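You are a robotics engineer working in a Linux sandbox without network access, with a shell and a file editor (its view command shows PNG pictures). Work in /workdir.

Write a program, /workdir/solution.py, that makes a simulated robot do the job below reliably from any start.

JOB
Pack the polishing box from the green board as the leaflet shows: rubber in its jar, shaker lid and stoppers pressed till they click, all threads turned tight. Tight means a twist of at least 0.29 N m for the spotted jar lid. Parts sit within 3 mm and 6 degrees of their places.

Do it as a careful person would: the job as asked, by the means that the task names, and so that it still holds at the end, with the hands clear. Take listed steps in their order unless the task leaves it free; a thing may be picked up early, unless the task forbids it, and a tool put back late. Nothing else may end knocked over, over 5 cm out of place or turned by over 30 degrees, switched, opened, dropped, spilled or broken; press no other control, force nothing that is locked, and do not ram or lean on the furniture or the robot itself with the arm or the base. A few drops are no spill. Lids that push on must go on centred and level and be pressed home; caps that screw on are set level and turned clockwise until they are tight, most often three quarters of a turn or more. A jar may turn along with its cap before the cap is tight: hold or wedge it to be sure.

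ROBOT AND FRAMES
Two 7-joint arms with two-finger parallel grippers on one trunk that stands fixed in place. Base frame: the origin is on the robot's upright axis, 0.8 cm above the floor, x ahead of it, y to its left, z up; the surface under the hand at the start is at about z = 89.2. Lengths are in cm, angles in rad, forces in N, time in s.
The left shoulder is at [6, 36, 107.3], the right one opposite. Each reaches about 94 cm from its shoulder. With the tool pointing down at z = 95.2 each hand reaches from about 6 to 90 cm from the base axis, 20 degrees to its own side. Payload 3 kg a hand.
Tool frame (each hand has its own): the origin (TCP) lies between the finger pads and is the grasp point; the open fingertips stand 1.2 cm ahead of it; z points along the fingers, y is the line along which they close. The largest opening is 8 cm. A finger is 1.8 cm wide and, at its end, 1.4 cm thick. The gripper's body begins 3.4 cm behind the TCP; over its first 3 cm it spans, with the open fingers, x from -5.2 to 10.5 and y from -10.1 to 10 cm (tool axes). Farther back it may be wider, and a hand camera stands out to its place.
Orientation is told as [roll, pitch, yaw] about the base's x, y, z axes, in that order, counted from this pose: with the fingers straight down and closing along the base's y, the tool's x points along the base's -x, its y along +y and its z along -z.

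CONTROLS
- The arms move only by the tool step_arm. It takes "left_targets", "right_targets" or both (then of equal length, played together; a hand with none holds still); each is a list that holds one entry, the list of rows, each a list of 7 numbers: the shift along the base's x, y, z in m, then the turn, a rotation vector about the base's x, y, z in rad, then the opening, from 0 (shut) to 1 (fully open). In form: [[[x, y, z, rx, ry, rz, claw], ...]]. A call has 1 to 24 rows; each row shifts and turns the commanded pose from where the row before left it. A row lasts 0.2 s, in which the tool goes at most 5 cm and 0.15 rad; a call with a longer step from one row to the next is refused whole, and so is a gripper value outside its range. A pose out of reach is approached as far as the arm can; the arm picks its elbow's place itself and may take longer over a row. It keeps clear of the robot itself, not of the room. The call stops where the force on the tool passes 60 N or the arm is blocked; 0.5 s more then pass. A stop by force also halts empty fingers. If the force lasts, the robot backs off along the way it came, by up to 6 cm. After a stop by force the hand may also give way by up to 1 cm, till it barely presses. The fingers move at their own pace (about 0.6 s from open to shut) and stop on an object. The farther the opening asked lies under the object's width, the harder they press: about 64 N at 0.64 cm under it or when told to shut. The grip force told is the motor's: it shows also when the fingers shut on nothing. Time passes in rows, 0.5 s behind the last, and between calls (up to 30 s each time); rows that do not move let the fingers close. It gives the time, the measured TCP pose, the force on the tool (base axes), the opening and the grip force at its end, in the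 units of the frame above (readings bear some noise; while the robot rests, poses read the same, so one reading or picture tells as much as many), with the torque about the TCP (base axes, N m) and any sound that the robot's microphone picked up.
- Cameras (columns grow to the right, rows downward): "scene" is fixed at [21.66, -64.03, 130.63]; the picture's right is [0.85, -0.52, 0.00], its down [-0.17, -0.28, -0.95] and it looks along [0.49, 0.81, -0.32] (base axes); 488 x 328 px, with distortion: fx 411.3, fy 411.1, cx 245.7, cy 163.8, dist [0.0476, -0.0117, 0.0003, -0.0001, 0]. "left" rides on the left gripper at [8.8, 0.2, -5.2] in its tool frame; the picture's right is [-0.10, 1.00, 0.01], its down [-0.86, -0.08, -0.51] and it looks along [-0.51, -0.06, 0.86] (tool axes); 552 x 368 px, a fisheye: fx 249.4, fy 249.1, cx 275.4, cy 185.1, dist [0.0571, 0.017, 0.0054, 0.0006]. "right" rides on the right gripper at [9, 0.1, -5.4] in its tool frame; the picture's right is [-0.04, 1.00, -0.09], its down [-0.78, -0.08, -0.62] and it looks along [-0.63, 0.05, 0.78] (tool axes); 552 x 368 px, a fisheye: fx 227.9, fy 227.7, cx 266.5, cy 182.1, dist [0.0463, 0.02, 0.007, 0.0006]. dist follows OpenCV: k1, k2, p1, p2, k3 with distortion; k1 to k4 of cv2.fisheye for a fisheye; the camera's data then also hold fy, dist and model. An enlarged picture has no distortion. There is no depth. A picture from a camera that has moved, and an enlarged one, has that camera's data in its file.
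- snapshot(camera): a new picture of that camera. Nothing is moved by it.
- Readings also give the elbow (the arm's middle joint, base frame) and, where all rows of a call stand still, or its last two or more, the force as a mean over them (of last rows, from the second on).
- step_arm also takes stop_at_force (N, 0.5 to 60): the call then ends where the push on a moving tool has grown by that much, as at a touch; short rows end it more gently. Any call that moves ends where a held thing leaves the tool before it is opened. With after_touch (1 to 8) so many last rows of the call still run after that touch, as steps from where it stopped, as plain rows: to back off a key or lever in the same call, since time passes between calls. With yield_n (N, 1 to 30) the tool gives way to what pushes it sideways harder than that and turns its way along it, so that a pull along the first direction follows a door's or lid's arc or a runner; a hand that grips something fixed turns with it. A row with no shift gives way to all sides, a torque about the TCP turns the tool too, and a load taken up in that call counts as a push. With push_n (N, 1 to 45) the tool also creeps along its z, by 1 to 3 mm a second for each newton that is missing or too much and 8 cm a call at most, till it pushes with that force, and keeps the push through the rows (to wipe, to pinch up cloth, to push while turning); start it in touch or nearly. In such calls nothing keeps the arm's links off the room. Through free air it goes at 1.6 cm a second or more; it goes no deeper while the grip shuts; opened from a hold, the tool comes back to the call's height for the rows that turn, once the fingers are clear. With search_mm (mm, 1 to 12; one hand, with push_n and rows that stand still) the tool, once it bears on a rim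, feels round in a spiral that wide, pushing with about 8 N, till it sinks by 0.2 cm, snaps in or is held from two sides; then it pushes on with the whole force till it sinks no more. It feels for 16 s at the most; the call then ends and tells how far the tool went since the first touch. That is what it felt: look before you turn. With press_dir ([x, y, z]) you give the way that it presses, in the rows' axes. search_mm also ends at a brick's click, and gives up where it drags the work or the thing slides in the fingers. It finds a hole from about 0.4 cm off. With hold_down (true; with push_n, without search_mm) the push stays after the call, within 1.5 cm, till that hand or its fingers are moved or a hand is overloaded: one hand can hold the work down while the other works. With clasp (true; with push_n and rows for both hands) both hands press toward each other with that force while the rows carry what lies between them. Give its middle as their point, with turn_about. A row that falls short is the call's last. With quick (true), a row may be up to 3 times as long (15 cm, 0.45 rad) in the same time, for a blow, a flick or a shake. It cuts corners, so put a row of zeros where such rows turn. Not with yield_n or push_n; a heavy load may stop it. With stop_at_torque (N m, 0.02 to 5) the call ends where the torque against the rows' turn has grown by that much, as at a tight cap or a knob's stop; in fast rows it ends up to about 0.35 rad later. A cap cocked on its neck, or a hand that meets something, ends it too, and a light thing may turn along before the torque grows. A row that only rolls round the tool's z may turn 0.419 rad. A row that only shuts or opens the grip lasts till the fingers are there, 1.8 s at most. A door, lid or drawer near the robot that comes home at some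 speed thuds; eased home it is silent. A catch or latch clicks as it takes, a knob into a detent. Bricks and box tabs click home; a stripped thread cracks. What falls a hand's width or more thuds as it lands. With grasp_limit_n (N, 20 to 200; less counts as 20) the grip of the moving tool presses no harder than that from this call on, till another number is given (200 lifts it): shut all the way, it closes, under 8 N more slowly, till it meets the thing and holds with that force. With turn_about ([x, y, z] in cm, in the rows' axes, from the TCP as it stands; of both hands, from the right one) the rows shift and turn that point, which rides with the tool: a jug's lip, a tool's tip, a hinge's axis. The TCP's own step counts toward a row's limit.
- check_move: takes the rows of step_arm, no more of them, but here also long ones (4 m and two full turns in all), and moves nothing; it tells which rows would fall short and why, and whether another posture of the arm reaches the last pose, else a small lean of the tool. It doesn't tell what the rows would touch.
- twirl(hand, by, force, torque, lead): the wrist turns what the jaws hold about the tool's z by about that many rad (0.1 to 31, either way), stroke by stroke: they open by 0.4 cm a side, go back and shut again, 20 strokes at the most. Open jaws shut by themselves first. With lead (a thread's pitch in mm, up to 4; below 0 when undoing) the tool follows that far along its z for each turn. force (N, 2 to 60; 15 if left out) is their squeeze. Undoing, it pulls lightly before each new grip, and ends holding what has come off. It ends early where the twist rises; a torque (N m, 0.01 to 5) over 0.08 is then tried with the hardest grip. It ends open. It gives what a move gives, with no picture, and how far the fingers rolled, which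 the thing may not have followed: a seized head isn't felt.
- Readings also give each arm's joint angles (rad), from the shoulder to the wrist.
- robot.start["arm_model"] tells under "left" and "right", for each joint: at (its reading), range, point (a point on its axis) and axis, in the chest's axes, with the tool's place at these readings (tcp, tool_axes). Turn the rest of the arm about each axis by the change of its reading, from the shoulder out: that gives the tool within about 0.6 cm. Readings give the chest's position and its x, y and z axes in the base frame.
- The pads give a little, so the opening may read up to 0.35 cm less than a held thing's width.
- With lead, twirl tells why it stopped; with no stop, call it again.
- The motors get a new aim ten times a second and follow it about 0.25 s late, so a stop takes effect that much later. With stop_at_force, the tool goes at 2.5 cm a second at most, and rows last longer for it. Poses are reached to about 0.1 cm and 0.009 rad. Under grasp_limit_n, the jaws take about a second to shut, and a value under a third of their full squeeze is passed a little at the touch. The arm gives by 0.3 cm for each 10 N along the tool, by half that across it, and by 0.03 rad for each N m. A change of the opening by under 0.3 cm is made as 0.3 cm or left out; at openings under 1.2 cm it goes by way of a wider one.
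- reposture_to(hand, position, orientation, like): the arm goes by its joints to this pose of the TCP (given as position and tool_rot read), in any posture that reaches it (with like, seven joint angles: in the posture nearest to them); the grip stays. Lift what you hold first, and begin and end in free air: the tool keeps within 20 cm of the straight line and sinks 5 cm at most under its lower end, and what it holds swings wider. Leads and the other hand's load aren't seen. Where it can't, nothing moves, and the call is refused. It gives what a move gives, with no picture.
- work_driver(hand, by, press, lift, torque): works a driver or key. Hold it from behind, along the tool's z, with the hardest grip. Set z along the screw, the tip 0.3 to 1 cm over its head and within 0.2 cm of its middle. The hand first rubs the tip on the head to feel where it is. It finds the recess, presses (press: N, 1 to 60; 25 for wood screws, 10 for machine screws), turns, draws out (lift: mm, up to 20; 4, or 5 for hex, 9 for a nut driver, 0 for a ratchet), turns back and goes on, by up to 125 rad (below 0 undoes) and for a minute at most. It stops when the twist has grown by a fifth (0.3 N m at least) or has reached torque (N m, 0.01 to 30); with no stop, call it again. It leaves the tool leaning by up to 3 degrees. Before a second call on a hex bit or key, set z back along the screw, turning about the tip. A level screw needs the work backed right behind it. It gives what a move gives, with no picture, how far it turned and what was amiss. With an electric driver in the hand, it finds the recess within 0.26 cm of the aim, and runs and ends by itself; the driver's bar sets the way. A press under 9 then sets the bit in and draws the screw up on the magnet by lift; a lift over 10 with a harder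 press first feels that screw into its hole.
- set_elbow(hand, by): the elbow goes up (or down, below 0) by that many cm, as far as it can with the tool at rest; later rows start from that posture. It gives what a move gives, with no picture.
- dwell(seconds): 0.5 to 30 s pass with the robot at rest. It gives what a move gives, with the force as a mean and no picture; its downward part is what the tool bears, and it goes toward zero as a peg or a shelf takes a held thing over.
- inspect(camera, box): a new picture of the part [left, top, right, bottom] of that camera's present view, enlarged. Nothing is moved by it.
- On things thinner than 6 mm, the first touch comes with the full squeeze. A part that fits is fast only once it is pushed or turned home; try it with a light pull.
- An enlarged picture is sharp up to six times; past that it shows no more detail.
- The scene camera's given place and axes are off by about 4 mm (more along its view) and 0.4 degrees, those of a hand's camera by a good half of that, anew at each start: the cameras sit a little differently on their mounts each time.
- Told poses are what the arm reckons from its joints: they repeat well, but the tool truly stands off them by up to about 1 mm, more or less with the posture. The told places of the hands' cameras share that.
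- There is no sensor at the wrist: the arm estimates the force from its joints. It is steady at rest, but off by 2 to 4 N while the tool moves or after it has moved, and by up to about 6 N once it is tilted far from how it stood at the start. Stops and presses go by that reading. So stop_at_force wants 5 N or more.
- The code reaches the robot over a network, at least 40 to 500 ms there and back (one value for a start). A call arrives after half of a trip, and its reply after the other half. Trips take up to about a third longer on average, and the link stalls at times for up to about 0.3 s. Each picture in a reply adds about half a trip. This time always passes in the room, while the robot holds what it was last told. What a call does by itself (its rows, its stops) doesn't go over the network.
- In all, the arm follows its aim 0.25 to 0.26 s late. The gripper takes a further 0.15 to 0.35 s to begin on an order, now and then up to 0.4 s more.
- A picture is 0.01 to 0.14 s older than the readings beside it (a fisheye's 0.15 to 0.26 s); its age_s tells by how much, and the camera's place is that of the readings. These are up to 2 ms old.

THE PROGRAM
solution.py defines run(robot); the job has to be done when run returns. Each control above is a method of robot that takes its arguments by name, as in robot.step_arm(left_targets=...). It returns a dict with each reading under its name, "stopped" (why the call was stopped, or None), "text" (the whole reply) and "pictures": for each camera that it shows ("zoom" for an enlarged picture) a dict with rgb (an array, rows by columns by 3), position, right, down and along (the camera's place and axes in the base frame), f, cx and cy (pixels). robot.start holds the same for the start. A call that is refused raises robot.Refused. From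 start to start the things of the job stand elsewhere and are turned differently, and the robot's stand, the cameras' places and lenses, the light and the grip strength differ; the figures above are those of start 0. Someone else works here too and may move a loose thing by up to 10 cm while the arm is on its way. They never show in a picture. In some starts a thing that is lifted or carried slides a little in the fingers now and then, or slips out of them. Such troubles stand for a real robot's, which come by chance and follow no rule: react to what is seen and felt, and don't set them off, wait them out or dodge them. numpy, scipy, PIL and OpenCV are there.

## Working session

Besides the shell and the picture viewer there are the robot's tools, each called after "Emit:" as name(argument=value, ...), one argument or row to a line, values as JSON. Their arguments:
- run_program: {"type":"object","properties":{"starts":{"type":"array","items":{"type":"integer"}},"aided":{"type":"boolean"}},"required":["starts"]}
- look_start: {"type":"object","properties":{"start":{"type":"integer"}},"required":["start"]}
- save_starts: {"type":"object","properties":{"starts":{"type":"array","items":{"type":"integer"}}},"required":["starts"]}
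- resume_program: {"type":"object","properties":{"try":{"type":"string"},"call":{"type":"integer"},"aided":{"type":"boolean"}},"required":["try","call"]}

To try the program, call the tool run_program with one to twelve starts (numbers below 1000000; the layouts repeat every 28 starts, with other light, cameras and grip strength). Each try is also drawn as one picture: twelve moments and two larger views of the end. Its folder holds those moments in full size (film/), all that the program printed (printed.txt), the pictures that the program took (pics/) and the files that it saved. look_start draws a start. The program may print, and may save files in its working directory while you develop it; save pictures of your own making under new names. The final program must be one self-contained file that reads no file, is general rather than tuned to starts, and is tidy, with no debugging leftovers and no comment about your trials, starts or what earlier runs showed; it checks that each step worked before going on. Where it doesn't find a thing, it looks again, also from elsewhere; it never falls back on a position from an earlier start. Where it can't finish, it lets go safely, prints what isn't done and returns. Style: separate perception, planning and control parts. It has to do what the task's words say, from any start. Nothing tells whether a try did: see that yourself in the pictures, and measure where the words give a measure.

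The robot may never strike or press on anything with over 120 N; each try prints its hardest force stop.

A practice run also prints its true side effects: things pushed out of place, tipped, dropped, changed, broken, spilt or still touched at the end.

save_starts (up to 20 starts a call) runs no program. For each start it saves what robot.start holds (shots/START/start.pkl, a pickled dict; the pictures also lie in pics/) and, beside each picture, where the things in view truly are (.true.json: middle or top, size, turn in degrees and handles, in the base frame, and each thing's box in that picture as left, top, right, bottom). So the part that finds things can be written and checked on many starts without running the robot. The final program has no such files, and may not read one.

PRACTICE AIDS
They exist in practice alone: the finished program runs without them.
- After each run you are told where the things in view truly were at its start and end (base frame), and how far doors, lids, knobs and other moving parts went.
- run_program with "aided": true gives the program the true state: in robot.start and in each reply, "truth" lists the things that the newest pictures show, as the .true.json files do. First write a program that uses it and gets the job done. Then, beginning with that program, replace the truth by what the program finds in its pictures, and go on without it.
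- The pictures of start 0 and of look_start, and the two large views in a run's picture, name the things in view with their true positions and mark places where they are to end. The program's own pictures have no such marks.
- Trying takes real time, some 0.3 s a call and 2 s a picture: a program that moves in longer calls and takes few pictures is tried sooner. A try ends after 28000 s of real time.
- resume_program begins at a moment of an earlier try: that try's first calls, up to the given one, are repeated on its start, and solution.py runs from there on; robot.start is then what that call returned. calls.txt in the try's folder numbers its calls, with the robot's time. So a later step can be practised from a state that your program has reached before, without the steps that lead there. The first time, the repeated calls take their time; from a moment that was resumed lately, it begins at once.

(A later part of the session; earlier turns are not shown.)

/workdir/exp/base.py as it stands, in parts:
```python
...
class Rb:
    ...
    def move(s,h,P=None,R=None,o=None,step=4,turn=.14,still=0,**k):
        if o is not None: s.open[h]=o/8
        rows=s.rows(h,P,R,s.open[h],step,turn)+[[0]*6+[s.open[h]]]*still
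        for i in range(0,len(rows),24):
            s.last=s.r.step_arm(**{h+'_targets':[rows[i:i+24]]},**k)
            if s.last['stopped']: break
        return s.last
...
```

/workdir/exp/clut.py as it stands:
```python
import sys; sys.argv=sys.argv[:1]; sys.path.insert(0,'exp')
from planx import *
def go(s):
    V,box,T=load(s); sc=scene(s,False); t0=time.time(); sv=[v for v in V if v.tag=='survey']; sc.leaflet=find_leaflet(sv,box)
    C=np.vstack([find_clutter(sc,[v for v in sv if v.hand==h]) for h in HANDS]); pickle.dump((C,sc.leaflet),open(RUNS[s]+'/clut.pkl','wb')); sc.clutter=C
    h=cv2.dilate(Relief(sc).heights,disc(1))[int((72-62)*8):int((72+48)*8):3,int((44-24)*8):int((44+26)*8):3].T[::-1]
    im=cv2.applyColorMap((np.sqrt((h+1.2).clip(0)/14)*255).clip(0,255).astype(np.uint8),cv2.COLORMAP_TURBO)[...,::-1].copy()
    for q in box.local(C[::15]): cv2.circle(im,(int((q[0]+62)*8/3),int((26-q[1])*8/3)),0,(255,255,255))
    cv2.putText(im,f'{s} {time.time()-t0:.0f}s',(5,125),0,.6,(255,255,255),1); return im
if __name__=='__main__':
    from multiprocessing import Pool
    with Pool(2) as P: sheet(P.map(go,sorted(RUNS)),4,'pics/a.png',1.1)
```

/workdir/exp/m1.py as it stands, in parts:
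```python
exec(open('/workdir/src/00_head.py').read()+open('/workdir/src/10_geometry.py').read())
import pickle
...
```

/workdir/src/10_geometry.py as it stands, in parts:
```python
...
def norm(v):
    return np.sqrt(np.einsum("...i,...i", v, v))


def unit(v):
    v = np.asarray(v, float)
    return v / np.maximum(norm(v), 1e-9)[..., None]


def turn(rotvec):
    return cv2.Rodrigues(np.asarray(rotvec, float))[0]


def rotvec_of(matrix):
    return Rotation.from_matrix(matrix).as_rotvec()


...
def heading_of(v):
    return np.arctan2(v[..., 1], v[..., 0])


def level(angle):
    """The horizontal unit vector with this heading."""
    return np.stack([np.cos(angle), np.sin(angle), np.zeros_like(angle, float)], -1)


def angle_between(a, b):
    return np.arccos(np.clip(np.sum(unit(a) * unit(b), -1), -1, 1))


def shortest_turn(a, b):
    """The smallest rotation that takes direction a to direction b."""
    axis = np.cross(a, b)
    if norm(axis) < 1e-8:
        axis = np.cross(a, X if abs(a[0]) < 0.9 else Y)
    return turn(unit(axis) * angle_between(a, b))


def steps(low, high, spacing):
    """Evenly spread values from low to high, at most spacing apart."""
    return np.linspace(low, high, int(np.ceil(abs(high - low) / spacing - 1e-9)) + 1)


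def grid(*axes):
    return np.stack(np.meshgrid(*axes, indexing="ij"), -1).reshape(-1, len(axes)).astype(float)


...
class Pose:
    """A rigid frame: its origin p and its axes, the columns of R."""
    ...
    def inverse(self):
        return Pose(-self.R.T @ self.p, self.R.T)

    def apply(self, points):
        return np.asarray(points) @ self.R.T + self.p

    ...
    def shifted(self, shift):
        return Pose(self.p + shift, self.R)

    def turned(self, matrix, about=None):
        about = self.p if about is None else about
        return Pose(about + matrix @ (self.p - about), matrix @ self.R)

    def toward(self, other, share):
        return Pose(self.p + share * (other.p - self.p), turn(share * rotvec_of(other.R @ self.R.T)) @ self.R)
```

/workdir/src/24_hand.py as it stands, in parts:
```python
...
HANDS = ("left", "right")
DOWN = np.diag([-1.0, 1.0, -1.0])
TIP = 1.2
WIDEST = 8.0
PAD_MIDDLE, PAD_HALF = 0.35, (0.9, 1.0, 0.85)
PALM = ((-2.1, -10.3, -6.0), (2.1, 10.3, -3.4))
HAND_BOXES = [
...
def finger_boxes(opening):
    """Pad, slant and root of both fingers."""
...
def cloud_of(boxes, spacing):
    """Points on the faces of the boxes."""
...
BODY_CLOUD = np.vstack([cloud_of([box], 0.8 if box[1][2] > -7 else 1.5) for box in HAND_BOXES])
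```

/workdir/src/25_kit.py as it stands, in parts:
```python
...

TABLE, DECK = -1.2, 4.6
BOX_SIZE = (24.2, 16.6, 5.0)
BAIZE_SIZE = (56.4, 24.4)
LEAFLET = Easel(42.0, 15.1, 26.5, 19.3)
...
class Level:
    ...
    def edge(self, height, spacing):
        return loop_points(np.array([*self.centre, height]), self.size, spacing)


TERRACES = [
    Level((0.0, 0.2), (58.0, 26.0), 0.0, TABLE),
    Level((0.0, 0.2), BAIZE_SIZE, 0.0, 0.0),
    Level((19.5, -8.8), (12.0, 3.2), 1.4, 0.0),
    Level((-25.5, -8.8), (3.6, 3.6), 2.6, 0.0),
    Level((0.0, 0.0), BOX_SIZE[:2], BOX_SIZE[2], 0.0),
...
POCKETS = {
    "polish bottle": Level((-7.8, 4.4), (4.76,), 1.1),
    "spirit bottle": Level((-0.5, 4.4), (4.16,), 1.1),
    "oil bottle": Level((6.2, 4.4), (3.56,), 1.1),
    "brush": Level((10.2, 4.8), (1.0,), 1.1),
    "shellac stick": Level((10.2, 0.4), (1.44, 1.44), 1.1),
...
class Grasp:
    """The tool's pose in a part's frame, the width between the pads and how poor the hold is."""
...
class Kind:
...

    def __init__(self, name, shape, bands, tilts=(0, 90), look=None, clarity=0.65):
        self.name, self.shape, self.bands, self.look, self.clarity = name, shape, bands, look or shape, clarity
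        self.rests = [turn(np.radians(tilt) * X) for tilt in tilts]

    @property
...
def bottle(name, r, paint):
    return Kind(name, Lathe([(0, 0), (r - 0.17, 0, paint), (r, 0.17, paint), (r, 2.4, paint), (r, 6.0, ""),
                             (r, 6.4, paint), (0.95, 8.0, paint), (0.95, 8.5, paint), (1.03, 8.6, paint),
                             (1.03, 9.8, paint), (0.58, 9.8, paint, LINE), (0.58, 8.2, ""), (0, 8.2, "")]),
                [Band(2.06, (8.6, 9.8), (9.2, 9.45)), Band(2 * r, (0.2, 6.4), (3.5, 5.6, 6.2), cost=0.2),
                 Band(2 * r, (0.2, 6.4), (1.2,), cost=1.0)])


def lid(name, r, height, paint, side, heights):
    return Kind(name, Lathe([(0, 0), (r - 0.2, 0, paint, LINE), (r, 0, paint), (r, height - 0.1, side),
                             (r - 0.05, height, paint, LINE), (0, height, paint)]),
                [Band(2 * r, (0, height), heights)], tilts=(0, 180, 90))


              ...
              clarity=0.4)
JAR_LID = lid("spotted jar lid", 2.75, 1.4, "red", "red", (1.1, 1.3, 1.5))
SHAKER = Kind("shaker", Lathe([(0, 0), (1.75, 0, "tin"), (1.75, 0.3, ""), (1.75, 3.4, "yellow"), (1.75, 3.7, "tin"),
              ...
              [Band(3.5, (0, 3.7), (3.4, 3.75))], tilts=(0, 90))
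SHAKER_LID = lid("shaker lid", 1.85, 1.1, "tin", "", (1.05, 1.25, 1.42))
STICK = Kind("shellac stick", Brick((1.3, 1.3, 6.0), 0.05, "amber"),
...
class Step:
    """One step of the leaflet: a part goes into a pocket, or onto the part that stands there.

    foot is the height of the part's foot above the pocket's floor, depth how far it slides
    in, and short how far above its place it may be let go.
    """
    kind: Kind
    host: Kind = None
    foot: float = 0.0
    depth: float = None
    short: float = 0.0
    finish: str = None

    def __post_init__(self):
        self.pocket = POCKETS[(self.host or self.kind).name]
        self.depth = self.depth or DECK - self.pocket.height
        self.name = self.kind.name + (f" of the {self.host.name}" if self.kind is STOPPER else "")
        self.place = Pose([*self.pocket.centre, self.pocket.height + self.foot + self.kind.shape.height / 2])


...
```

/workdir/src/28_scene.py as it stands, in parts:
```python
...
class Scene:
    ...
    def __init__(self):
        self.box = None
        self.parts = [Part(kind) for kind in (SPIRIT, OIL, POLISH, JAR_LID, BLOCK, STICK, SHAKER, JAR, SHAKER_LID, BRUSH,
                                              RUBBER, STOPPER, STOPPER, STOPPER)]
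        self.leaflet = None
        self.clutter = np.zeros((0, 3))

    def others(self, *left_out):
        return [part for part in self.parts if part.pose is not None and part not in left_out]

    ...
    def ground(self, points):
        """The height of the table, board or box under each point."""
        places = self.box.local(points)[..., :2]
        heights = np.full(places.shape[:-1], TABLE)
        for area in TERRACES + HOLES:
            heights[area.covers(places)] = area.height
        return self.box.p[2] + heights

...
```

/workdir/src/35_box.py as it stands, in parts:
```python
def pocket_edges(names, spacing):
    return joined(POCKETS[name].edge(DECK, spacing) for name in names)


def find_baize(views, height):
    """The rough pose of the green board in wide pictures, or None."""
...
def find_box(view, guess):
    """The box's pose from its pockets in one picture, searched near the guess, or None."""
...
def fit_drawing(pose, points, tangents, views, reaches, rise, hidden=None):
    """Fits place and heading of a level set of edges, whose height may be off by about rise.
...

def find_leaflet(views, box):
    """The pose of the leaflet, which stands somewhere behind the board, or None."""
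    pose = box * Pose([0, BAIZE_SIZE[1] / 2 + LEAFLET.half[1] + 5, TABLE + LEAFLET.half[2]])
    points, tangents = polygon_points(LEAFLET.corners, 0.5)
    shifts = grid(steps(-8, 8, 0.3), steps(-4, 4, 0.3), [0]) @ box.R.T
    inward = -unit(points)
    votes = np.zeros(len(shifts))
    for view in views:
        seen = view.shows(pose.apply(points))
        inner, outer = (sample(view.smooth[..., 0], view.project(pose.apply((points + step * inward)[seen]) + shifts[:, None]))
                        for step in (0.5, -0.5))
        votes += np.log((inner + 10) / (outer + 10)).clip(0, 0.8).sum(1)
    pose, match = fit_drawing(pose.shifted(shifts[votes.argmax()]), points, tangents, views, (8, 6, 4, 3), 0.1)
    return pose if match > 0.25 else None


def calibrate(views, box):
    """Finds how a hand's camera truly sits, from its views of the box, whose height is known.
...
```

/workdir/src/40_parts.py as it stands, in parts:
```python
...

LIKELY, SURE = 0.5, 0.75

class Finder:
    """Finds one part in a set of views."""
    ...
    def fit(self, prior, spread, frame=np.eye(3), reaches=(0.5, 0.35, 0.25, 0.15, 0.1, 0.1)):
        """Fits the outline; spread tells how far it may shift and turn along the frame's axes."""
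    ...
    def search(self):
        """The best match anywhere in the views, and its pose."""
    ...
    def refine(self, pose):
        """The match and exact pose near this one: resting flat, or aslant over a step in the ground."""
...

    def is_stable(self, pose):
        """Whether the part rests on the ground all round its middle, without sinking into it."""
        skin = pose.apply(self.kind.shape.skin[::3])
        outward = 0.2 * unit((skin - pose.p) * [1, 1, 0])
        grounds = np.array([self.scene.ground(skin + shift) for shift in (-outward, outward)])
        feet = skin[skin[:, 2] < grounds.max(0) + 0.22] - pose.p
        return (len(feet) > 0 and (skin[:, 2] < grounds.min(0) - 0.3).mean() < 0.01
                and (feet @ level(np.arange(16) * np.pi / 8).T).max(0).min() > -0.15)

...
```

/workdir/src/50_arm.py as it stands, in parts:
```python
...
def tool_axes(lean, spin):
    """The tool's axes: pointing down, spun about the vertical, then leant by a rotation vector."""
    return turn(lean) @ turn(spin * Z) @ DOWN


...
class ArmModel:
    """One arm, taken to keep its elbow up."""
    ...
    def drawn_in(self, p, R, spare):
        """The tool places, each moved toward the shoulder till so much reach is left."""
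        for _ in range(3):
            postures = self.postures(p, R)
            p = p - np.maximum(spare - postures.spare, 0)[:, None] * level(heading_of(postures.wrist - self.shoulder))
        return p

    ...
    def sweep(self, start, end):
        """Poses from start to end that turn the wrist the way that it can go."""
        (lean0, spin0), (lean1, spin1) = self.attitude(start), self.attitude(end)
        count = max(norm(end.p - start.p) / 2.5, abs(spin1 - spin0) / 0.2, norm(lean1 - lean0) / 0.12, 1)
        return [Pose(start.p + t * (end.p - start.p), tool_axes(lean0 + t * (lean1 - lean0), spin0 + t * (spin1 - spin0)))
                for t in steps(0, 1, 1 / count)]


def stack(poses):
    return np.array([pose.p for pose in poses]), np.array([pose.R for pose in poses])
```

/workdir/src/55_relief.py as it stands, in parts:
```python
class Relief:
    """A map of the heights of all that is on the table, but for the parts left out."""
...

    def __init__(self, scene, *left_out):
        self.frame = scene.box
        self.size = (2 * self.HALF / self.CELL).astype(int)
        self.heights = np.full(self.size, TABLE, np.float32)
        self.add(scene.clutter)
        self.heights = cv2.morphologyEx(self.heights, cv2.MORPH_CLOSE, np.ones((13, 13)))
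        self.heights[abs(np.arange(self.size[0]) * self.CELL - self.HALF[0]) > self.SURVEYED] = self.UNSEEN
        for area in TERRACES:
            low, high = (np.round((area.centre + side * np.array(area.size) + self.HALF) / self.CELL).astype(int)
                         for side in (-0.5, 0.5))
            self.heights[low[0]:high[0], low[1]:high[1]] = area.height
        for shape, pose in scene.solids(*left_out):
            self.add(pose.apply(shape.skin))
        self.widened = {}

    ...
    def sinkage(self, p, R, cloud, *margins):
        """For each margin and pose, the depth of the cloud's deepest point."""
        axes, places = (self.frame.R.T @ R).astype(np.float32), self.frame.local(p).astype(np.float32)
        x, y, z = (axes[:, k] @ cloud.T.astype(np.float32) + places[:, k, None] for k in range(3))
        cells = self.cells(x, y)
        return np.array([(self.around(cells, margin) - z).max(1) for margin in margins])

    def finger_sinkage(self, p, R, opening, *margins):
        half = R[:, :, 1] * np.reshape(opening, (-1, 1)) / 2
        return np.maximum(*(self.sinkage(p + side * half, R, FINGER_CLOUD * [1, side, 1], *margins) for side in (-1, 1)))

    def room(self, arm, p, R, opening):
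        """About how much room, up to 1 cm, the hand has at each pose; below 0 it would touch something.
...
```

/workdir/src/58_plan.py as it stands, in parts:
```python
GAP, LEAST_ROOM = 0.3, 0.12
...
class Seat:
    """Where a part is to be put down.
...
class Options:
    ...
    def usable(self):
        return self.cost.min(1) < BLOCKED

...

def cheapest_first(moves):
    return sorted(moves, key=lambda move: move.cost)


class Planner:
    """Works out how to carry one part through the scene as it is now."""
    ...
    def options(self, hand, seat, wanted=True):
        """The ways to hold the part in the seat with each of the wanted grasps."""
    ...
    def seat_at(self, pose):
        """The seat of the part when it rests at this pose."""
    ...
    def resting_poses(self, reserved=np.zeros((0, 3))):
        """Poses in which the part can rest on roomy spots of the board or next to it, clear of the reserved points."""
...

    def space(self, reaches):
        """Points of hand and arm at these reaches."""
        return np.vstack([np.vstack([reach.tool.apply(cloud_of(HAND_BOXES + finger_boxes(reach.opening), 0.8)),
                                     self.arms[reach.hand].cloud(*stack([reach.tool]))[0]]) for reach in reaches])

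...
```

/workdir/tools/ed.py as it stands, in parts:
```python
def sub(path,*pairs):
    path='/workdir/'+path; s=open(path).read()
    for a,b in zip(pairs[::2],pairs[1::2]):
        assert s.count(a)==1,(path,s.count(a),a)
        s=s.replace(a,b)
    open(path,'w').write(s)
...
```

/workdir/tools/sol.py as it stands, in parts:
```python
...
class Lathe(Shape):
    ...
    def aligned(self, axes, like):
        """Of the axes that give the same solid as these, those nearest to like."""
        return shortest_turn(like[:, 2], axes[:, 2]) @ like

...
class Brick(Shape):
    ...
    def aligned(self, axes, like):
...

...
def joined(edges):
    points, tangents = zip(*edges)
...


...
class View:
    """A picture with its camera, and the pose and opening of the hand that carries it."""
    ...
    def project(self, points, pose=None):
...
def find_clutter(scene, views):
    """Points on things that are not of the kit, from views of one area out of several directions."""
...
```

```bash
cd /workdir && cp -r src bak/src1; cat exp/m4.py | head -60; cat runs/011_start24/printed.txt | cut -c1-220 | head -40; cat src/60_route.py | head -5; tail -5 runs/011_start24/calls.txt | cut -c1-300
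```

```text
exec(open('/workdir/exp/m2.py').read().split("if __name__=='__main__':\n")[0])
S=pickle.load(open('/workdir/runs/007_start0/shots.pkl','rb'))
def side(i,k,x0,x1,z0,z1,ppc,g):
    p=S[i]; T=Pose(*p['tool']); F=T*Pose(R=np.c_[X,Z,-Y] if k==0 else np.c_[Y,Z,X])
    o=ortho(p,F,np.arange(x0,x1,1/ppc),np.arange(z0,z1,1/ppc)); o=np.ascontiguousarray((255*(o/255.)**.7).astype(np.uint8)[...,::-1])
    for gx in np.arange(x0,x1,g):
        for gy in np.arange(z0,z1,g):
            c=(int(round((gx-x0)*ppc)),int(round((gy-z0)*ppc))); cv2.circle(o,c,2 if gx==0 or gy==0 else 1,(0,200,0),-1)
            if gx==0 and gy%2==0: cv2.putText(o,str(int(gy)),c,0,.4,(0,0,255))
    return np.pad(o,((0,660-len(o)),(0,4),(0,0)))
a=[side(0,0,-12,14,-26,4,22,2),side(2,1,-14,14,-26,4,22,2),side(7,0,-8,14,-26,4,22,2),side(3,1,0,7,-6,2,40,1)]
s=side(1,0,-4,3,-6,2,40,1); a[3][330:]=s[:330]
cv2.imwrite('/workdir/pics/a.png',np.hstack(a))


def route(arm, relief, start, end, cloud):
    """Tool poses that lead from start up, over everything in the way, and down to end."""
    straight, R = stack(arm.sweep(start, end))
105 185.8 s step_arm
106 187.2 s step_arm
107 188.7 s step_arm
108 190.9 s step_arm
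109 192.3 s step_arm
```

```bash
cd /workdir && cat exp/e1.py | cut -c1-200 | tail -40; ls runs/010_start24 runs/011_start24; tail -30 runs/010_start24/log.txt | cut -c1-200
```

```text
POCK=dict(polish=(-7.7,4.4),spirit=(-.4,4.4),oil=(6.3,4.4),brush=(10.3,4.8),stick=(10.3,.4),jar=(-7.1,-3.8),shaker=(-.2,-4.2),block=(7.3,-4.4))
class Ex(Rb):
    def __init__(s,robot):
        Rb.__init__(s,robot); s.log=open('log.txt','w',buffering=1)
    def tr(s,n):
        return [t for t in s.last['truth'] if t['name'].endswith(n)]
    def c(s,n): return np.array(s.tr(n)[0]['centre'])
    def pocket(s,n):
        b=s.tr('polishing box')[0]; return np.array(b['centre'])+rotv([0,0,np.radians(b['yaw'])])@np.r_[POCK[n],-2.5]
    def st(s,h,t='',*names):
        L=s.last; std=('text','t','truth','pictures','chest position','chest axes')
        print(t,L['t'],L[h+'_position'],L[h+'_tool_rot'],'F',L[h+'_ft_force'],'M',L[h+'_moment'],'w',L[h+'_grip_width'],L[h+'_grip_force'],{k[-22:]:(v[26:70] if k=='stopped' else v) for k,v in L.items
        for n in names:
            for q in s.tr(n): print('|',*[v for k,v in q.items() if k not in('name','size','box','foot_top_z')],end=' ',file=s.log)
        print(file=s.log)
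    def pick(s,h,n,P,R,o,f,up=112):
        s.move(h,[P[0],P[1],up],R,o); s.move(h,P+[0,0,2],R); s.move(h,P,R,step=1)
        s.move(h,o=0,still=2,grasp_limit_n=f); s.st(h,'grip '+n,n)
        s.move(h,[P[0],P[1],up],R); s.st(h,'lift',n)
    def over(s,h,P,R,up=112):
        s.move(h,[P[0],P[1],up],R); s.move(h,P+[0,0,1],R); s.move(h,P,R,step=.5)
    def leave(s,h,o,n,up=112):
        s.move(h,o=o,still=1); P,R=s.pose(h); s.move(h,[P[0],P[1],up],R); s.st(h,'left',n)
runs/010_start24:
calls.txt
film
film.png
log.txt
pics
printed.txt
shots.pkl
solution.py

runs/011_start24:
calls.txt
film
film.png
log.txt
pics
printed.txt
shots.pkl
solution.py
back 94.8 [63.37, 8.97, 99.77] [0.004, 0.002, 0.794] F [-0.3, 1.4, -0.6] M [-0.09, -0.12, 0.07] w 7.03 0.1 {} | [63.4, 8.9, 99.4] -176.0 0 | [63.4, 8.9, 96.4] 138.0 0 
grip 96.2 [63.37, 8.97, 99.77] [0.004, 0.002, 0.794] F [-0.3, 1.5, -0.6] M [-0.08, -0.12, 0.09] w 5.54 49.0 {} | [63.4, 9.0, 99.4] -176.0 0 | [63.4, 9.0, 96.4] 138.0 0 
turn 3 98.6 [63.38, 8.89, 99.75] [0.003, 0.002, 0.56] F [-1.6, 1.6, 3.0] M [-0.05, 0.06, -0.01] w 5.54 49.1 {} | [63.4, 8.9, 99.4] 171.0 0 | [63.4, 8.9, 96.4] 125.0 0 
turn 3 101.0 [63.4, 8.94, 99.75] [0.002, 0.0, 0.32] F [-0.8, -1.4, 5.3] M [0.18, 0.02, 0.01] w 5.54 48.8 {} | [63.4, 8.9, 99.4] 157.0 0 | [63.4, 8.9, 96.4] 111.0 0 
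turn 10 103.3 [63.43, 8.9, 99.75] [0.002, 0.0, 0.082] F [-2.5, 1.1, 10.5] M [0.08, -0.01, 0.09] w 5.54 48.8 {} | [63.4, 8.9, 99.4] 144.0 0 | [63.4, 8.9, 96.4] 97.0 0 
turn 10 105.7 [63.38, 8.91, 99.75] [0.002, -0.002, -0.164] F [-1.9, -1.3, 10.5] M [0.16, 0.1, 0.08] w 5.54 48.8 {} | [63.4, 8.9, 99.4] 129.0 0 | [63.4, 8.9, 96.4] 83.0 0 
turn 20 108.1 [63.48, 8.84, 99.75] [0.002, -0.005, -0.4] F [-2.2, -0.2, 19.3] M [0.11, 0.25, 0.11] w 5.54 48.5 {} | [63.5, 8.8, 99.4] 116.0 0 | [63.5, 8.8, 96.4] 70.0 0 
turn 20 110.5 [63.47, 8.83, 99.75] [0.004, -0.007, -0.644] F [-2.5, 0.3, 21.6] M [-0.11, 0.09, 0.18] w 5.54 48.4 {} | [63.5, 8.8, 99.4] 102.0 0 | [63.5, 8.8, 96.4] 56.0 0 
turn 30 112.9 [63.5, 8.83, 99.74] [0.004, -0.01, -0.878] F [-3.2, 3.2, 30.8] M [-0.18, 0.14, 0.21] w 5.54 48.9 {} | [63.5, 8.8, 99.4] 89.0 0 | [63.5, 8.8, 96.3] 49.0 0 
turn 30 115.3 [63.53, 8.88, 99.74] [0.003, -0.01, -1.112] F [-3.6, 2.7, 30.2] M [0.06, 0.25, 0.17] w 5.54 48.8 {} | [63.5, 8.9, 99.4] 75.0 0 | [63.5, 8.9, 96.3] 38.0 0 
turn 38 117.8 [63.53, 8.86, 99.73] [0.007, -0.011, -1.356] F [-4.7, 3.2, 39.1] M [0.0, 0.46, 0.28] w 5.54 48.9 {} | [63.5, 8.9, 99.4] 61.0 0 | [63.5, 8.9, 96.3] 30.0 0 
turn 38 120.2 [63.53, 8.84, 99.73] [0.007, -0.009, -1.592] F [-5.2, 4.5, 38.6] M [-0.06, 0.36, 0.25] w 5.54 49.0 {} | [63.5, 8.8, 99.4] 48.0 0 | [63.5, 8.8, 96.3] 16.0 0 
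turn 45 122.6 [63.6, 8.87, 99.73] [0.008, -0.007, -1.831] F [-6.9, 5.3, 45.0] M [0.04, 0.38, 0.41] w 5.54 49.1 {} | [63.6, 8.9, 99.4] 34.0 0 | [63.6, 8.9, 96.3] 3.0 0 
turn 45 125.2 [63.55, 8.83, 99.73] [0.009, -0.003, -2.072] F [-7.7, 3.9, 46.5] M [0.21, 0.35, 0.39] w 5.54 48.7 {} | [63.5, 8.8, 99.4] 20.0 0 | [63.5, 8.8, 96.3] -11.0 0 
turn 45 127.7 [63.6, 8.86, 99.73] [0.008, 0.002, -2.311] F [-7.2, 5.9, 45.8] M [-0.03, 0.44, 0.39] w 5.54 49.8 {} | [63.6, 8.9, 99.4] 7.0 0 | [63.6, 8.9, 96.3] -25.0 0 
left 131.6 [63.35, 9.04, 109.52] [0.005, 0.002, -2.322] F [-1.1, 0.8, -0.9] M [-0.01, -0.2, -0.05] w 7.53 0.1 {} | [66.0, 1.2, 93.3] -100.0 0 
```

```bash
cd /workdir && df -h . | tail -1; du -sh runs; ls runs/014_start15/pics | head -8; ls runs/014_start15/pics | wc -l; du -sh runs/014_start15/pics; cat runs/014_start15/pics/$(ls runs/014_start15/pics | grep zoom | grep json | head -1) | head -c 600; echo; head -12 runs/014_start15/calls.txt; grep -o "{[^}]*}" runs/008_start24/log.txt | sort | uniq -c | sort -rn | cut -c1-250 | head -12
```

```text
/dev/vda        252G  2.5G   79G   4% /
772M	runs
000_left.json
000_left.png
000_right.json
000_right.png
000_scene.json
000_scene.png
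005_zoom.json
005_zoom.png
66
12M	runs/014_start15/pics
{"position": [55.77, 14.68, 123.11], "right": [0.2578, 0.9532, 0.1577], "down": [0.6375, -0.2905, 0.7136], "along": [0.7261, -0.0834, -0.6826], "f": 567.8, "cx": 284.0, "cy": 448.6, "age_s": 0.167}
1 2.3 s step_arm
2 2.5 s check_move
3 5.7 s step_arm
4 5.9 s inspect
5 6.3 s check_move
6 6.5 s snapshot
7 7.5 s check_move
8 11.5 s step_arm
9 11.7 s inspect
10 12.1 s check_move
11 12.3 s snapshot
12 12.6 s check_move
     11 {}
      9 {'name': 'small rubber jar', 'centre': [63.4, 9.0, 96.4], 'yaw': 140.0, 'tilt': 2}
      8 {'left hand out of reach, approached as far as the arm can': 'row 1 (row 1: joint 7 at its end (1 is at the shoulder); short by 0.0 cm and 0.105 rad)'}
      6 {'name': 'spotted jar lid', 'centre': [63.3, 11.0, 100.5], 'yaw': 94.0, 'tilt': 2}
      4 {'name': 'spotted jar lid', 'centre': [63.4, 11.0, 100.5], 'yaw': 94.0, 'tilt': 2}
      2 {'name': 'small rubber jar', 'centre': [63.3, 8.8, 96.4], 'yaw': 138.0, 'tilt': 0}
      1 {'stopped': 'stopped in row 4 (left hand): it sank and bears again, or is held from two sides; the commanded pose is now the measured one', 'the left tool went since the first touch': [-0.26, 0.01, -2.03], 'stopped in row 4 (left hand)': 'it 
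      1 {'stopped': "stopped in row 4 (left hand): the force on the tool changed by as much as was asked; the commanded pose now lies on the row's line, as far along as the tool got", 'stopped in row 4 (left hand)': "the force on the tool changed by 
      1 {'name': 'spotted jar lid', 'centre': [70.1, 35.5, 90.3], 'yaw': -94.0, 'tilt': 0}
      1 {'name': 'spotted jar lid', 'centre': [70.1, 35.5, 111.3], 'yaw': -94.0, 'tilt': 0}
      1 {'name': 'spotted jar lid', 'centre': [63.3, 10.7, 100.5], 'yaw': 94.0, 'tilt': 2}
      1 {'name': 'small rubber jar', 'centre': [77.1, 18.5, 94.2], 'yaw': 139.0, 'tilt': 0}
```

```bash
cd /workdir && export OMP_NUM_THREADS=1 OPENBLAS_NUM_THREADS=1; cat > src/60_route.py <<'E'


def route(arm, relief, start, end, cloud):
    """Tool poses that lead from start up, then over everything in the way, then down to end."""
    straight, R = stack(arm.sweep(start, end))
    spare = min(1.0, *arm.postures(straight, R).spare[[0, -1]].clip(0))
    p = arm.drawn_in(straight, R, spare)
    for spread in (3, 1, 1):
        depth = np.maximum(relief.sinkage(p, R, cloud, 2.0)[0], relief.depth(arm.cloud(p, R), 2.0).max(1))
        heights = ndimage.maximum_filter1d(p[:, 2] + np.maximum(depth + 1.3, 0), spread)
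        heights = np.minimum(np.maximum.accumulate(heights), np.maximum.accumulate(heights[::-1])[::-1])
        p = arm.drawn_in(np.c_[straight[:, :2], heights], R, spare)
    return (climb(arm, start, p[0, 2] - start.p[2]), [Pose(*pair) for pair in zip(p, R)][1:],
            climb(arm, end, p[-1, 2] - end.p[2])[-2::-1] + [end])


def climb(arm, start, rise):
    """Tool poses that lead straight up, but for giving way to the arm's reach."""
    p = start.p + steps(0, rise, 2.0)[1:, None] * Z
    spare = arm.postures(*stack([start])).spare.clip(0, 0.5)
    return [Pose(place, start.R) for place in arm.drawn_in(p, np.tile(start.R, (len(p), 1, 1)), spare)]


def widest_opening(relief, tool, least, more):
    """The opening, up to more above the least, that leaves the most room on both sides of the fingers."""
    openings = steps(least, min(least + more, WIDEST), 0.1)
    margins = np.array([0.125, 0.25, 0.5, 1.0])
    free = relief.finger_sinkage(*stack([tool] * len(openings)), openings, *margins) < -0.05
    return openings[np.minimum((free * margins[:, None]).max(0) * 1.5, (openings - least) / 2 + LEAST_ROOM).argmax()]


GAZE = unit([-0.38, 0, 0.92])
ATTITUDES = np.array([tool_axes(lean * level(heading), spin)
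                      for lean, heading in [(0, 0.0), *grid((0.25, 0.5, 0.75), np.arange(12) * np.pi / 6)]
                      for spin in np.arange(18) * np.pi / 9])


def viewpoints(arm, mount, relief, target, distance, sight, like, insist):
    """Tool poses from which the hand's camera looks at the target about along sight, best first.

    insist tells how much it counts that the tool's axes stay like the given ones.
    """
    p = target - ATTITUDES @ (distance * GAZE + mount.p)
    postures = arm.postures(p, ATTITUDES)
    cost = postures.cost + 5 * angle_between(ATTITUDES @ GAZE, sight) + insist * angle_between(ATTITUDES[:, :, 0], like[:, 0])
    best = np.array([i for i in cost.argsort() if np.isfinite(cost[i]) and postures.spare[i] > 1][:120], int)
    return [Pose(p[i], ATTITUDES[i]) for i in best[relief.room(arm, p[best], ATTITUDES[best], 0.0) > 0.9]]
E
cat > src/70_hand.py <<'E'

# ======================================================================================
# Control
# ======================================================================================

class Setback(Exception):
    """A step did not go as planned; the caller looks again and retries."""


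class Hand:
    """Drives one arm and its camera."""

    def __init__(self, robot, readings, name):
        self.robot, self.readings, self.name = robot, readings, name
        self.model = ArmModel(robot.start["arm_model"][name], np.array(readings["chest position"]))
        self.lens = View(robot.start["pictures"][name])
        self.mount = self.pose.inverse() * self.lens.told
        self.lens_offset = Pose()
        self.aim, self.opening = self.pose, min(self.width, WIDEST)
        self.home = Pose(self.model.shoulder + [32, 16 * self.model.side, 15], DOWN)
        self.clicks = 0

    def reading(self, key):
        return np.array(self.readings[f"{self.name}_{key}"], float)

    @property
    def pose(self):
        return Pose(self.reading("position"), Rotation.from_euler("xyz", self.reading("tool_rot")).as_matrix() @ DOWN)

    @property
    def width(self):
        return float(self.reading("grip_width"))

    @property
    def cloud(self):
        return np.vstack([BODY_CLOUD, cloud_of(finger_boxes(self.width) + finger_boxes(self.opening), 1.0)])

    def rows(self, poses):
        """The rows that lead from the commanded pose through these poses."""
        return [[*((b.p - a.p) / 100).tolist(), *rotvec_of(b.R @ a.R.T).tolist(), float(self.opening / WIDEST)]
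                for a, b in zip([self.aim] + poses, poses)]

    def reaches(self, *legs):
        """Whether the arm can go along these runs of poses from where it is."""
        legs = [leg for leg in legs if leg]
        poses = [pose for leg in legs for pose in leg[::-int(np.ceil(len(leg) / (24 // len(legs))))][::-1]]
        try:
            reply = self.robot.check_move(**{f"{self.name}_targets": [self.rows(poses)]})
        except self.robot.Refused:
            return False
        return "every row is in reach" in reply["text"]

    def send(self, poses, **options):
        """Plays up to 24 poses, one a row; tells whether they ran through."""
        reply = self.robot.step_arm(**{f"{self.name}_targets": [self.rows(poses)]}, **options)
        self.readings.update(reply)
        self.clicks += bool(re.search(r"(sound|heard|microphone)[^\n]*click", reply["text"]))
        self.aim = self.pose if reply["stopped"] or "push_n" in options else poses[-1]
        unloaded = norm(self.reading("ft_force")) < 8
        if unloaded and not self.aim.is_near(self.pose, 0.35, 0.03):
            self.aim = self.pose
        return not reply["stopped"] and ("out of reach" not in reply["text"] or poses[-1].is_near(self.pose, 0.6, 0.06))

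    def follow(self, poses, stride=4.0, rest=0, **options):
        """Goes through the poses, by at most stride cm a row, then rests for so many rows."""
        fine = []
        for a, b in zip([self.aim] + poses, poses):
            count = max(norm(b.p - a.p) / stride, norm(rotvec_of(b.R @ a.R.T)) / 0.148, 1)
            fine += [a.toward(b, t) for t in steps(0, 1, 1 / count)[1:]]
        fine += fine[-1:] * rest
        return all(self.send(fine[i:i + 24], **options) for i in range(0, len(fine), 24))

    def go(self, poses, stride=4.0, rest=0):
        """Goes through free air."""
        if not self.follow(poses, stride, rest):
            raise Setback(f"the {self.name} arm stopped on its way")

    def settle(self, target, within=0.03):
        """Trims the commanded pose till the measured one lies on the target."""
        for _ in range(4):
            if self.pose.is_near(target, within, 0.008):
                return
            self.go([self.aim.turned(target.R @ self.pose.R.T).shifted(target.p - self.pose.p)], 0.5, 1)

    def feel(self, shift, *contacts):
        """Goes by this shift unless it touches something, slowly where that is likely; tells how much is left."""
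        way, length, start, marks = unit(shift), norm(shift), self.pose, [0.0]
        while marks[-1] < length:
            marks.append(min(marks[-1] + (0.12 if any(-0.7 < marks[-1] - at < 0.35 for at in contacts) else 0.4), length))
        self.follow([self.aim.shifted(mark * way) for mark in marks[1:]], stop_at_force=TOUCH)
        return length - (self.pose.p - start.p) @ way

    def push(self, force, rows=4, **options):
        """Pushes straight down."""
        return self.send([self.aim] * rows, push_n=force, press_dir=[0, 0, -1], **options)

    def open(self, opening):
        self.opening = min(opening, WIDEST)
        self.send([self.aim] * 2)

    def grip(self, force):
        self.opening = 0.0
        self.send([self.aim] * 3, grasp_limit_n=force)

    def picture(self, target, radius):
        """An enlarged picture of the ball round the target."""
        camera = self.pose * self.mount
        centre, distance = self.lens.project(target, camera), norm(target - camera.p)
        half = max(self.lens.focal[0] * np.arctan(radius / distance), 46)
        centre = centre.clip(half / 2, self.lens.size - half / 2)
        low, high = np.maximum(centre - half, 0), np.minimum(centre + half, self.lens.size)
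        reply = self.robot.inspect(camera=self.name, box=[int(v) for v in (*low, *high)])
        view = View(reply["pictures"]["zoom"], self.name, None, self.width, distance)
        view.tool, view.pose = view.told * self.mount.inverse(), view.told * self.lens_offset
        return view

    def wide_picture(self):
        return View(self.robot.snapshot(camera=self.name)["pictures"][self.name], self.name, self.pose, self.width)


class Body:
    """Both arms: one works while the other waits aside."""

    def __init__(self, robot, scene):
        self.scene, readings = scene, dict(robot.start)
        self.hands = {name: Hand(robot, readings, name) for name in HANDS}
        self.arms = {name: hand.model for name, hand in self.hands.items()}

    def airspace(self):
        """The relief that an empty hand keeps above: higher than any part, wherever that may be."""
        return Relief(self.scene, floor=CRUISE)

    def way(self, hand, end):
        return route(hand.model, self.airspace(), hand.aim, end, hand.cloud)

    def rise(self, hand):
        hand.follow(self.way(hand, hand.aim)[0], 2.0)

    def park(self, hand):
        if not hand.pose.is_near(hand.home, 2, 0.2):
            hand.go(sum(self.way(hand, hand.home), []))

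    def choose(self, name):
        """Gives this hand the table to itself."""
        for other in set(HANDS) - {name}:
            self.park(self.hands[other])
        return self.hands[name]

    def nearest(self, point):
        return min(HANDS, key=lambda name: norm(point - self.arms[name].shoulder))

    def look(self, hand, target, radius, distance, sight, like=None):
        """Goes to where the hand sees the target about along sight, and takes a picture."""
        hand.opening, insist = 0.0, 0.25 if like is None else 2.0
        like = hand.aim.R if like is None else like
        for pose in viewpoints(hand.model, hand.mount, self.airspace(), target, distance, sight, like, insist)[:30:2]:
            legs = self.way(hand, pose)
            if hand.reaches(*legs):
                hand.go(sum(legs, []), rest=2)
                return hand.picture(target, radius)
        raise Setback(f"the {hand.name} hand finds no place to look from")
E
cat > src/72_lookout.py <<'E'


class Lookout:
    """Carries the cameras about and keeps the scene up to date."""

    OUTSKIRTS = [(-26, 2), (26, -2), (0, -16), (36, -20), (-36, -16), (38, 18), (-34, 20), (0, 4)]

    def __init__(self, body, scene):
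        self.body, self.scene = body, scene

    def survey(self, pictures):
        """Finds the box, how the cameras sit, the leaflet, the parts and what else stands about."""
        scene, areas = self.scene, []
        first = self.spot_box([View(picture) for picture in pictures.values()])
        self.feel_deck(first)
        for name in sorted(HANDS, key=lambda name: name != first.name):
            hand = self.body.choose(name)
            views = [self.view_box(hand, *angle) for angle in ((1.1, 33), (-0.2, 26), (-1.5, 30), (-2.8, 34))]
            hand.lens_offset, scene.box = calibrate(views, scene.box)
            areas.append(self.view_area(scene.box.apply([-26 * hand.model.side, 2 * hand.model.side, 0]), name))
        views = sum(areas, [])
        scene.leaflet = find_leaflet(views, scene.box) or scene.leaflet
        doubtful = []
        for part in scene.parts:
            score, pose = Finder(scene, part, views).search()
            part.pose = pose if score > FAINT else None
            doubtful += [part] * bool(score < SURE)
        for part in doubtful:
            self.locate(part)
        scene.clutter = np.vstack([find_clutter(scene, views) for views in areas])

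    def spot_box(self, wide):
        """Finds the box roughly, from other places too if need be; gives the hand that saw it."""
        for name, across in ((None, 0), ("right", -10), ("left", 10), ("right", -40), ("left", 40)):
            if name:
                hand = self.body.choose(name)
                hand.go(sum(self.body.way(hand, Pose([50, across, 130], DOWN)), []), rest=2)
                wide.append(hand.wide_picture())
            guess = find_baize(wide, BOARD_HEIGHT)
            if guess:
                self.scene.place_box(guess)
                hand = self.body.choose(self.body.nearest(guess.p))
                box = find_box(self.view_box(hand, -0.2, 33), guess)
                if box:
                    self.scene.place_box(box)
                    return hand
        raise Setback("the box was not found")

    def feel_deck(self, hand):
        """Finds the box's height by touching its deck."""
        box = self.scene.box
        spot = box.apply([-2 * hand.model.side, 0, DECK + TIP + 2])
        hand.go(sum(self.body.way(hand, Pose(spot, tool_axes(0 * Z, heading_of(spot - hand.model.shoulder)))), []), rest=1)
        if hand.feel(-4 * Z, 1.2, 2, 2.8) < 0.3:
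            raise Setback("the deck of the box was not felt")
        self.scene.place_box(Pose([*box.p[:2], hand.pose.p[2] - TIP - DECK], box.R))

    def view_box(self, hand, spin, distance):
        middle = self.scene.box.apply(DECK * Z)
        heading = heading_of(middle - hand.model.shoulder)
        axes = tool_axes(-0.15 * level(heading + np.pi / 2), heading + hand.model.side * spin)
        return self.body.look(hand, middle, 14, distance, axes @ GAZE, axes)

    def view_area(self, middle, name=None, radius=23, distance=42):
        """Three views of an area from different directions."""
        hand = self.body.choose(name or self.body.nearest(middle))
        sights = np.array([[0, 0, -1], [0.42, 0.25, -1], [-0.2, 0.5, -1]]) * [hand.model.side, 1, 1]
        return [self.body.look(hand, middle, radius, distance, self.scene.box.R @ sight) for sight in sights]

    def examine(self, part, place):
        """Looks for the part closely at this place; tells whether it is there."""
        score, pose = Finder(self.scene, part, self.view_area(place, None, 13, 30)).search()
        part.pose = pose if score > LIKELY else None
        return part.pose is not None

    def locate(self, part):
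        """Finds the part anew: where it was last, round there, then all over the table."""
        last = [] if part.pose is None else [np.r_[part.pose.p[:2], self.scene.ground(part.pose.p[None]) + 1]]
        if any(self.examine(part, place) for place in last):
            return
        for middle in last + [self.scene.box.apply([*place, 0]) for place in self.OUTSKIRTS]:
            score, pose = Finder(self.scene, part, self.view_area(middle)).search()
            if score > FAINT and self.examine(part, pose.p):
                return
        raise Setback(f"the {part.kind.name} was not found")
E
cat > src/74_handler.py <<'E'


class Shifted(Setback):
    """The part lies otherwise than was planned for; the scene already tells how."""


class Carry:
    """Carries out one move: takes the part, brings it to its seat and lets go."""

    def __init__(self, body, scene, move):
        self.body, self.scene, self.move, self.part = body, scene, move, move.part
        self.hand = body.choose(move.reaches[0].hand)
        self.relief = Relief(scene, self.part)
        self.held = None

    def is_possible(self):
        """Whether the arm itself agrees that it gets to the pick and on to the place."""
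        hand, (pick, place) = self.hand, (reach.tool for reach in self.move.reaches[:2])
        up, across, down = self.body.way(hand, pick)
        lift, over, lower = route(hand.model, self.relief, pick, place, self.laden(self.move.grasp.tool.inverse()))
        return hand.reaches(up + across, down[-2:] + lift[-1:], over, lower)

    def laden(self, held):
        return np.vstack([self.hand.cloud, held.apply(self.part.kind.shape.skin[::15])])

    def run(self):
        self.take()
        try:
            self.bring(self.move.seat, self.move.reaches[1].tool)
        except Setback:
            if self.holds():
                self.set_aside()
            raise

    def holds(self):
        return self.hand.opening == 0 and abs(self.hand.width - self.move.grasp.width) < 0.45

    def take(self):
        hand, part, reach = self.hand, self.part, self.move.reaches[0]
        planned, back = part.pose, retreat_of(reach.tool)
        height = planned.apply(part.kind.shape.skin)[:, 2].max() + 2.4 - reach.tool.p[2]
        hand.opening = widest_opening(self.relief, reach.tool, reach.opening, 2.4)
        up, across, down = self.body.way(hand, reach.tool.shifted(height * back))
        views = []
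        for poses, radius in ((up + across, 12), (down, 7)):
            hand.go(poses, rest=2)
            views.append(hand.picture(planned.p, radius))
            score, pose = Finder(self.scene, part, views).refine(planned)
            if min(score, 1.5 * Finder(self.scene, part, views[-1:]).match(pose)) < FAINT or not pose.is_near(planned, 1.5, np.pi):
                raise Setback(f"the {part.kind.name} is not where it was")
        part.pose = Pose(pose.p, part.kind.shape.aligned(pose.R, planned.R))
        tool = part.pose * planned.inverse() * reach.tool
        if not part.pose.is_near(planned, 0.5, 0.15) or self.relief.room(hand.model, *stack([tool]), hand.opening)[0] < 0:
            raise Shifted(f"the {part.kind.name} has shifted")
        hand.settle(tool.shifted(height * back), 0.05)
        shift = tool.p - hand.pose.p
        if hand.feel(shift, 1.1, norm(shift)) > 0.3:
            raise Setback(f"the fingers did not get round the {part.kind.name}")
        self.held = squared(part.kind.shape, hand.pose.inverse() * part.pose, self.move.grasp)
        hand.grip(part.kind.squeeze)
        if not self.holds():
            self.release()
            raise Setback(f"the {part.kind.name} was missed")

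    def regard(self, target, radius):
        """Measures how the part lies between the pads, in a picture that also shows the target."""
        if not self.holds():
            raise Setback(f"the {self.part.kind.name} slipped out")
        view = self.hand.picture(target, radius)
        self.held = Finder(self.scene, self.part, [view]).in_hand(self.held)
        return view

    def haul(self, poses, stride=2.5):
        try:
            self.hand.go(poses, stride, 2)
        finally:
            self.part.pose = self.hand.pose * self.held

    def tool_for(self, pose, like):
        """The tool pose, turned about as like is, that puts the held part at this pose."""
        return Pose(pose.p, self.part.kind.shape.aligned(pose.R, like.R @ self.held.R)) * self.held.inverse()

    def bring(self, seat, place):
        """Lifts the part, carries it over the seat, lowers it in and lets go."""
        hand, above = self.hand, (seat.depth + 0.9) * Z
        self.haul(route(hand.model, self.relief, hand.aim, place, self.laden(self.held))[0], 1.0)
        self.regard(self.part.pose.p, 6)
        _, across, down = route(hand.model, self.relief, hand.aim, self.tool_for(seat.pose, place).shifted(above + 1.5 * Z), self.laden(self.held))
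        self.haul(across + down)
        for attempt in range(3):
            place = self.aim(seat, above)
            if self.lower(seat, place):
                self.part.pose = seat.pose
                return self.release()
            self.haul([hand.aim.shifted((place.p[2] - hand.pose.p[2] + 0.5) * Z + above)], 0.5)
        raise Setback(f"the {self.part.kind.name} did not go into its place")

    def aim(self, seat, above):
        """Brings the part to hover over the seat, as one picture shows both; gives the tool's pose at the seat."""
        hand = self.hand
        for _ in range(4):
            view = self.regard(self.part.pose.p - 0.4 * self.part.kind.shape.height * Z, 8)
            place = self.tool_for(sighted_place(self.scene, seat, view), hand.pose)
            if not place.is_near(hand.pose, np.inf, 0.35):
                raise Setback(f"the {self.part.kind.name} has turned in the fingers")
            steady = place.shifted(above).is_near(hand.pose, 0.2, 0.04)
            hand.settle(place.shifted(above))
            self.part.pose = hand.pose * self.held
            if steady:
                break
        return place

    def lower(self, seat, place):
        """Lowers the part by feel, searching round where it catches; tells whether it got deep enough."""
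        hand = self.hand
        stop = self.relief.finger_sinkage(*stack([place]), hand.width + 2 * GAP, 0.25)[0, 0] + 0.15
        goal = place.p[2] + (np.clip(stop, 0, seat.short) if seat.short > 1 else -0.3)
        for _ in range(3):
            left = hand.pose.p[2] - place.p[2]
            hand.feel((goal - hand.pose.p[2]) * Z, left - seat.depth, left - seat.short)
            if hand.pose.p[2] - place.p[2] > seat.short + 0.25 and seat.depth:
                hand.push(12, search_mm=4)
            if hand.pose.p[2] - place.p[2] < seat.short + (0.25 if seat.depth else 0.5):
                return True
        return False

    def release(self):
        hand = self.hand
        hand.open(widest_opening(self.relief, hand.pose, min(hand.width + 2 * GAP, WIDEST), 1.4))
        hand.follow([hand.aim.shifted(2 * retreat_of(hand.aim))], 0.7)
        self.body.rise(hand)

    def set_aside(self):
        """Puts the held part down wherever that can be done, or else back where it was."""
        hand = self.hand
        planner = Planner(self.scene, {hand.name: hand.model}, self.part, [Grasp(self.held.inverse(), hand.width, 0)])
        pick = self.move.reaches[0].tool
        self.bring(*planner.unloading(hand.name) or (Seat(pick * self.held, short=1.0), pick))
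E
cat > /tmp/e.py <<'E'
import sys; sys.path.insert(0,'tools')
from ed import *
sub('src/10_geometry.py','    def toward(','''    def is_near(self, other, distance, angle):
        return norm(other.p - self.p) <= distance and norm(rotvec_of(other.R @ self.R.T)) <= angle

    def toward(''')
sub('src/24_hand.py','WIDEST = 8.0\n','WIDEST = 8.0\nTOUCH = 6.0\n')
sub('src/25_kit.py','TABLE, DECK = -1.2, 4.6\n','BOARD_HEIGHT = 91.0\nTABLE, DECK, CRUISE = -1.2, 4.6, 13.0\n',
'clarity=0.65):','clarity=0.65, squeeze=25):','''look or shape, clarity
''','''look or shape, clarity
        self.squeeze = squeeze
''',"(1.2,), cost=1.0)])","(1.2,), cost=1.0)], squeeze=45)",
'side, heights):','side, heights, clarity):','tilts=(0, 180, 90))','tilts=(0, 180, 90), clarity=clarity)','(1.1, 1.3, 1.5))','(1.1, 1.3, 1.5), 0.52)','(1.05, 1.25, 1.42))','(1.05, 1.25, 1.42), 0.7)')
sub('src/28_scene.py','        self.box = None\n','        self.box = Pose([60, 0, BOARD_HEIGHT], turn(-np.pi / 2 * Z))\n','    def others(','''    def place_box(self, box):
        """Sets the box's pose and, till it is seen, keeps room for the leaflet behind it."""
        self.box = box
        self.leaflet = box * Pose([0, BAIZE_SIZE[1] / 2 + LEAFLET.half[1] + 4, TABLE + LEAFLET.half[2]])

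    def others(''')
sub('src/35_box.py','''def find_leaflet(views, box):
    """The pose of the leaflet, which stands somewhere behind the board, or None."""
    pose = box * Pose([0, BAIZE_SIZE[1] / 2 + LEAFLET.half[1] + 5, TABLE + LEAFLET.half[2]])
''','''def find_leaflet(views, pose):
    """The pose of the leaflet, searched near this one, or None."""
''','[0]) @ box.R.T\n    inward','[0]) @ pose.R.T\n    inward')
sub('src/72_lookout.py','find_leaflet(views, scene.box)','find_leaflet(views, scene.leaflet)')
sub('src/40_parts.py','LIKELY, SURE = 0.5, 0.75','FAINT, LIKELY, SURE = 0.38, 0.5, 0.75','    def is_stable(','''    def in_hand(self, held):
        """The part's pose in the frame of the tool that holds it; it may have slid or swung from held."""
        tool, best = self.views[0].tool, (FAINT, held)
        for swings, slides in (((0,), (0,)), ((-0.2, 0, 0.2), (0, 0.7)), ((-0.9, -0.65, -0.4, 0.4, 0.65, 0.9), (0.3,))):
            for swing, slide in itertools.product(swings, slides):
                guess = (tool * held.turned(turn(swing * Y), PAD_MIDDLE * Z)).shifted(-slide * Z)
                pose = self.fit(guess, (0.3, 0.05, 0.3, 0.015, 0.1, 0.015), tool.R)
                best = max(best, (self.match(pose) - 0.1 * (abs(swing) + slide), tool.inverse() * pose), key=lambda pair: pair[0])
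            if best[0] > SURE:
                break
        return best[1]

    def is_stable(''')
open('src/40_parts.py','a').write('''

def sighted_place(scene, seat, view):
    """The seat's pose as this view shows the box, or the part that it lies on."""
    if seat.step is None:
        return seat.pose
    empty = set(POCKETS) - {part.kind.name for part in scene.parts if part.packed}
    edges = joined([pocket_edges(sorted(empty), 0.15), *(area.edge(BOX_SIZE[2], 0.4) for area in TERRACES[-2:])])
    reaches = 1.2 + np.array([0.4, 0.3, 0.2, 0.1, 0.06]) * view.scale
    box, match = fit_drawing(scene.box, *edges, [view], reaches, 0.005, scene.hides)
    return (box if match > 0.4 else scene.box) * seat.step.place
''')
sub('src/55_relief.py','def __init__(self, scene, *left_out):','def __init__(self, scene, *left_out, floor=TABLE):','        self.widened = {}','        self.heights, self.widened = self.heights.clip(floor), {}')
sub('src/58_plan.py','''    short: float = 0.0

''','''    short: float = 0.0
    step: Step = None

''','    def space(','''    def unloading(self, hand):
        """The best seat, and the tool's pose there, to put the part down with the only grasp; or None."""
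        places = [(self.options(hand, self.seat_at(pose)), self.seat_at(pose)) for pose in self.resting_poses()]
        for place, seat in sorted(places, key=lambda pair: pair[0].cost.min()):
            if place.usable[0] and not place.best(0).hindered:
                return seat, place.best(0).tool
        return None

    def space(''','def cheapest_first(','''def retreat_of(tool):
    """The way up, per cm of height, that keeps the same distance from both pads."""
    way = Z - tool.R[2, 1] * tool.R[:, 1]
    return way / way[2]


def squared(shape, held, grasp):
    """A part's pose in the tool's frame once the closing jaws have centred and turned it."""
    planned = grasp.tool.inverse()
    axes = shape.aligned(held.R, planned.R)
    held = Pose(held.p, axes).turned(shortest_turn(axes @ planned.R[1], Y), PAD_MIDDLE * Z + (held.p[1] - planned.p[1]) * Y)
    return held.shifted((planned.p[1] - held.p[1]) * Y)


def cheapest_first(''')
for f in ('exp/det.py','exp/clut.py'): sub(f,'find_leaflet(sv,box)','find_leaflet(sv,box*Pose([0,23.7,12.05]))')
E
python3 /tmp/e.py
```

```text
(no output)
```

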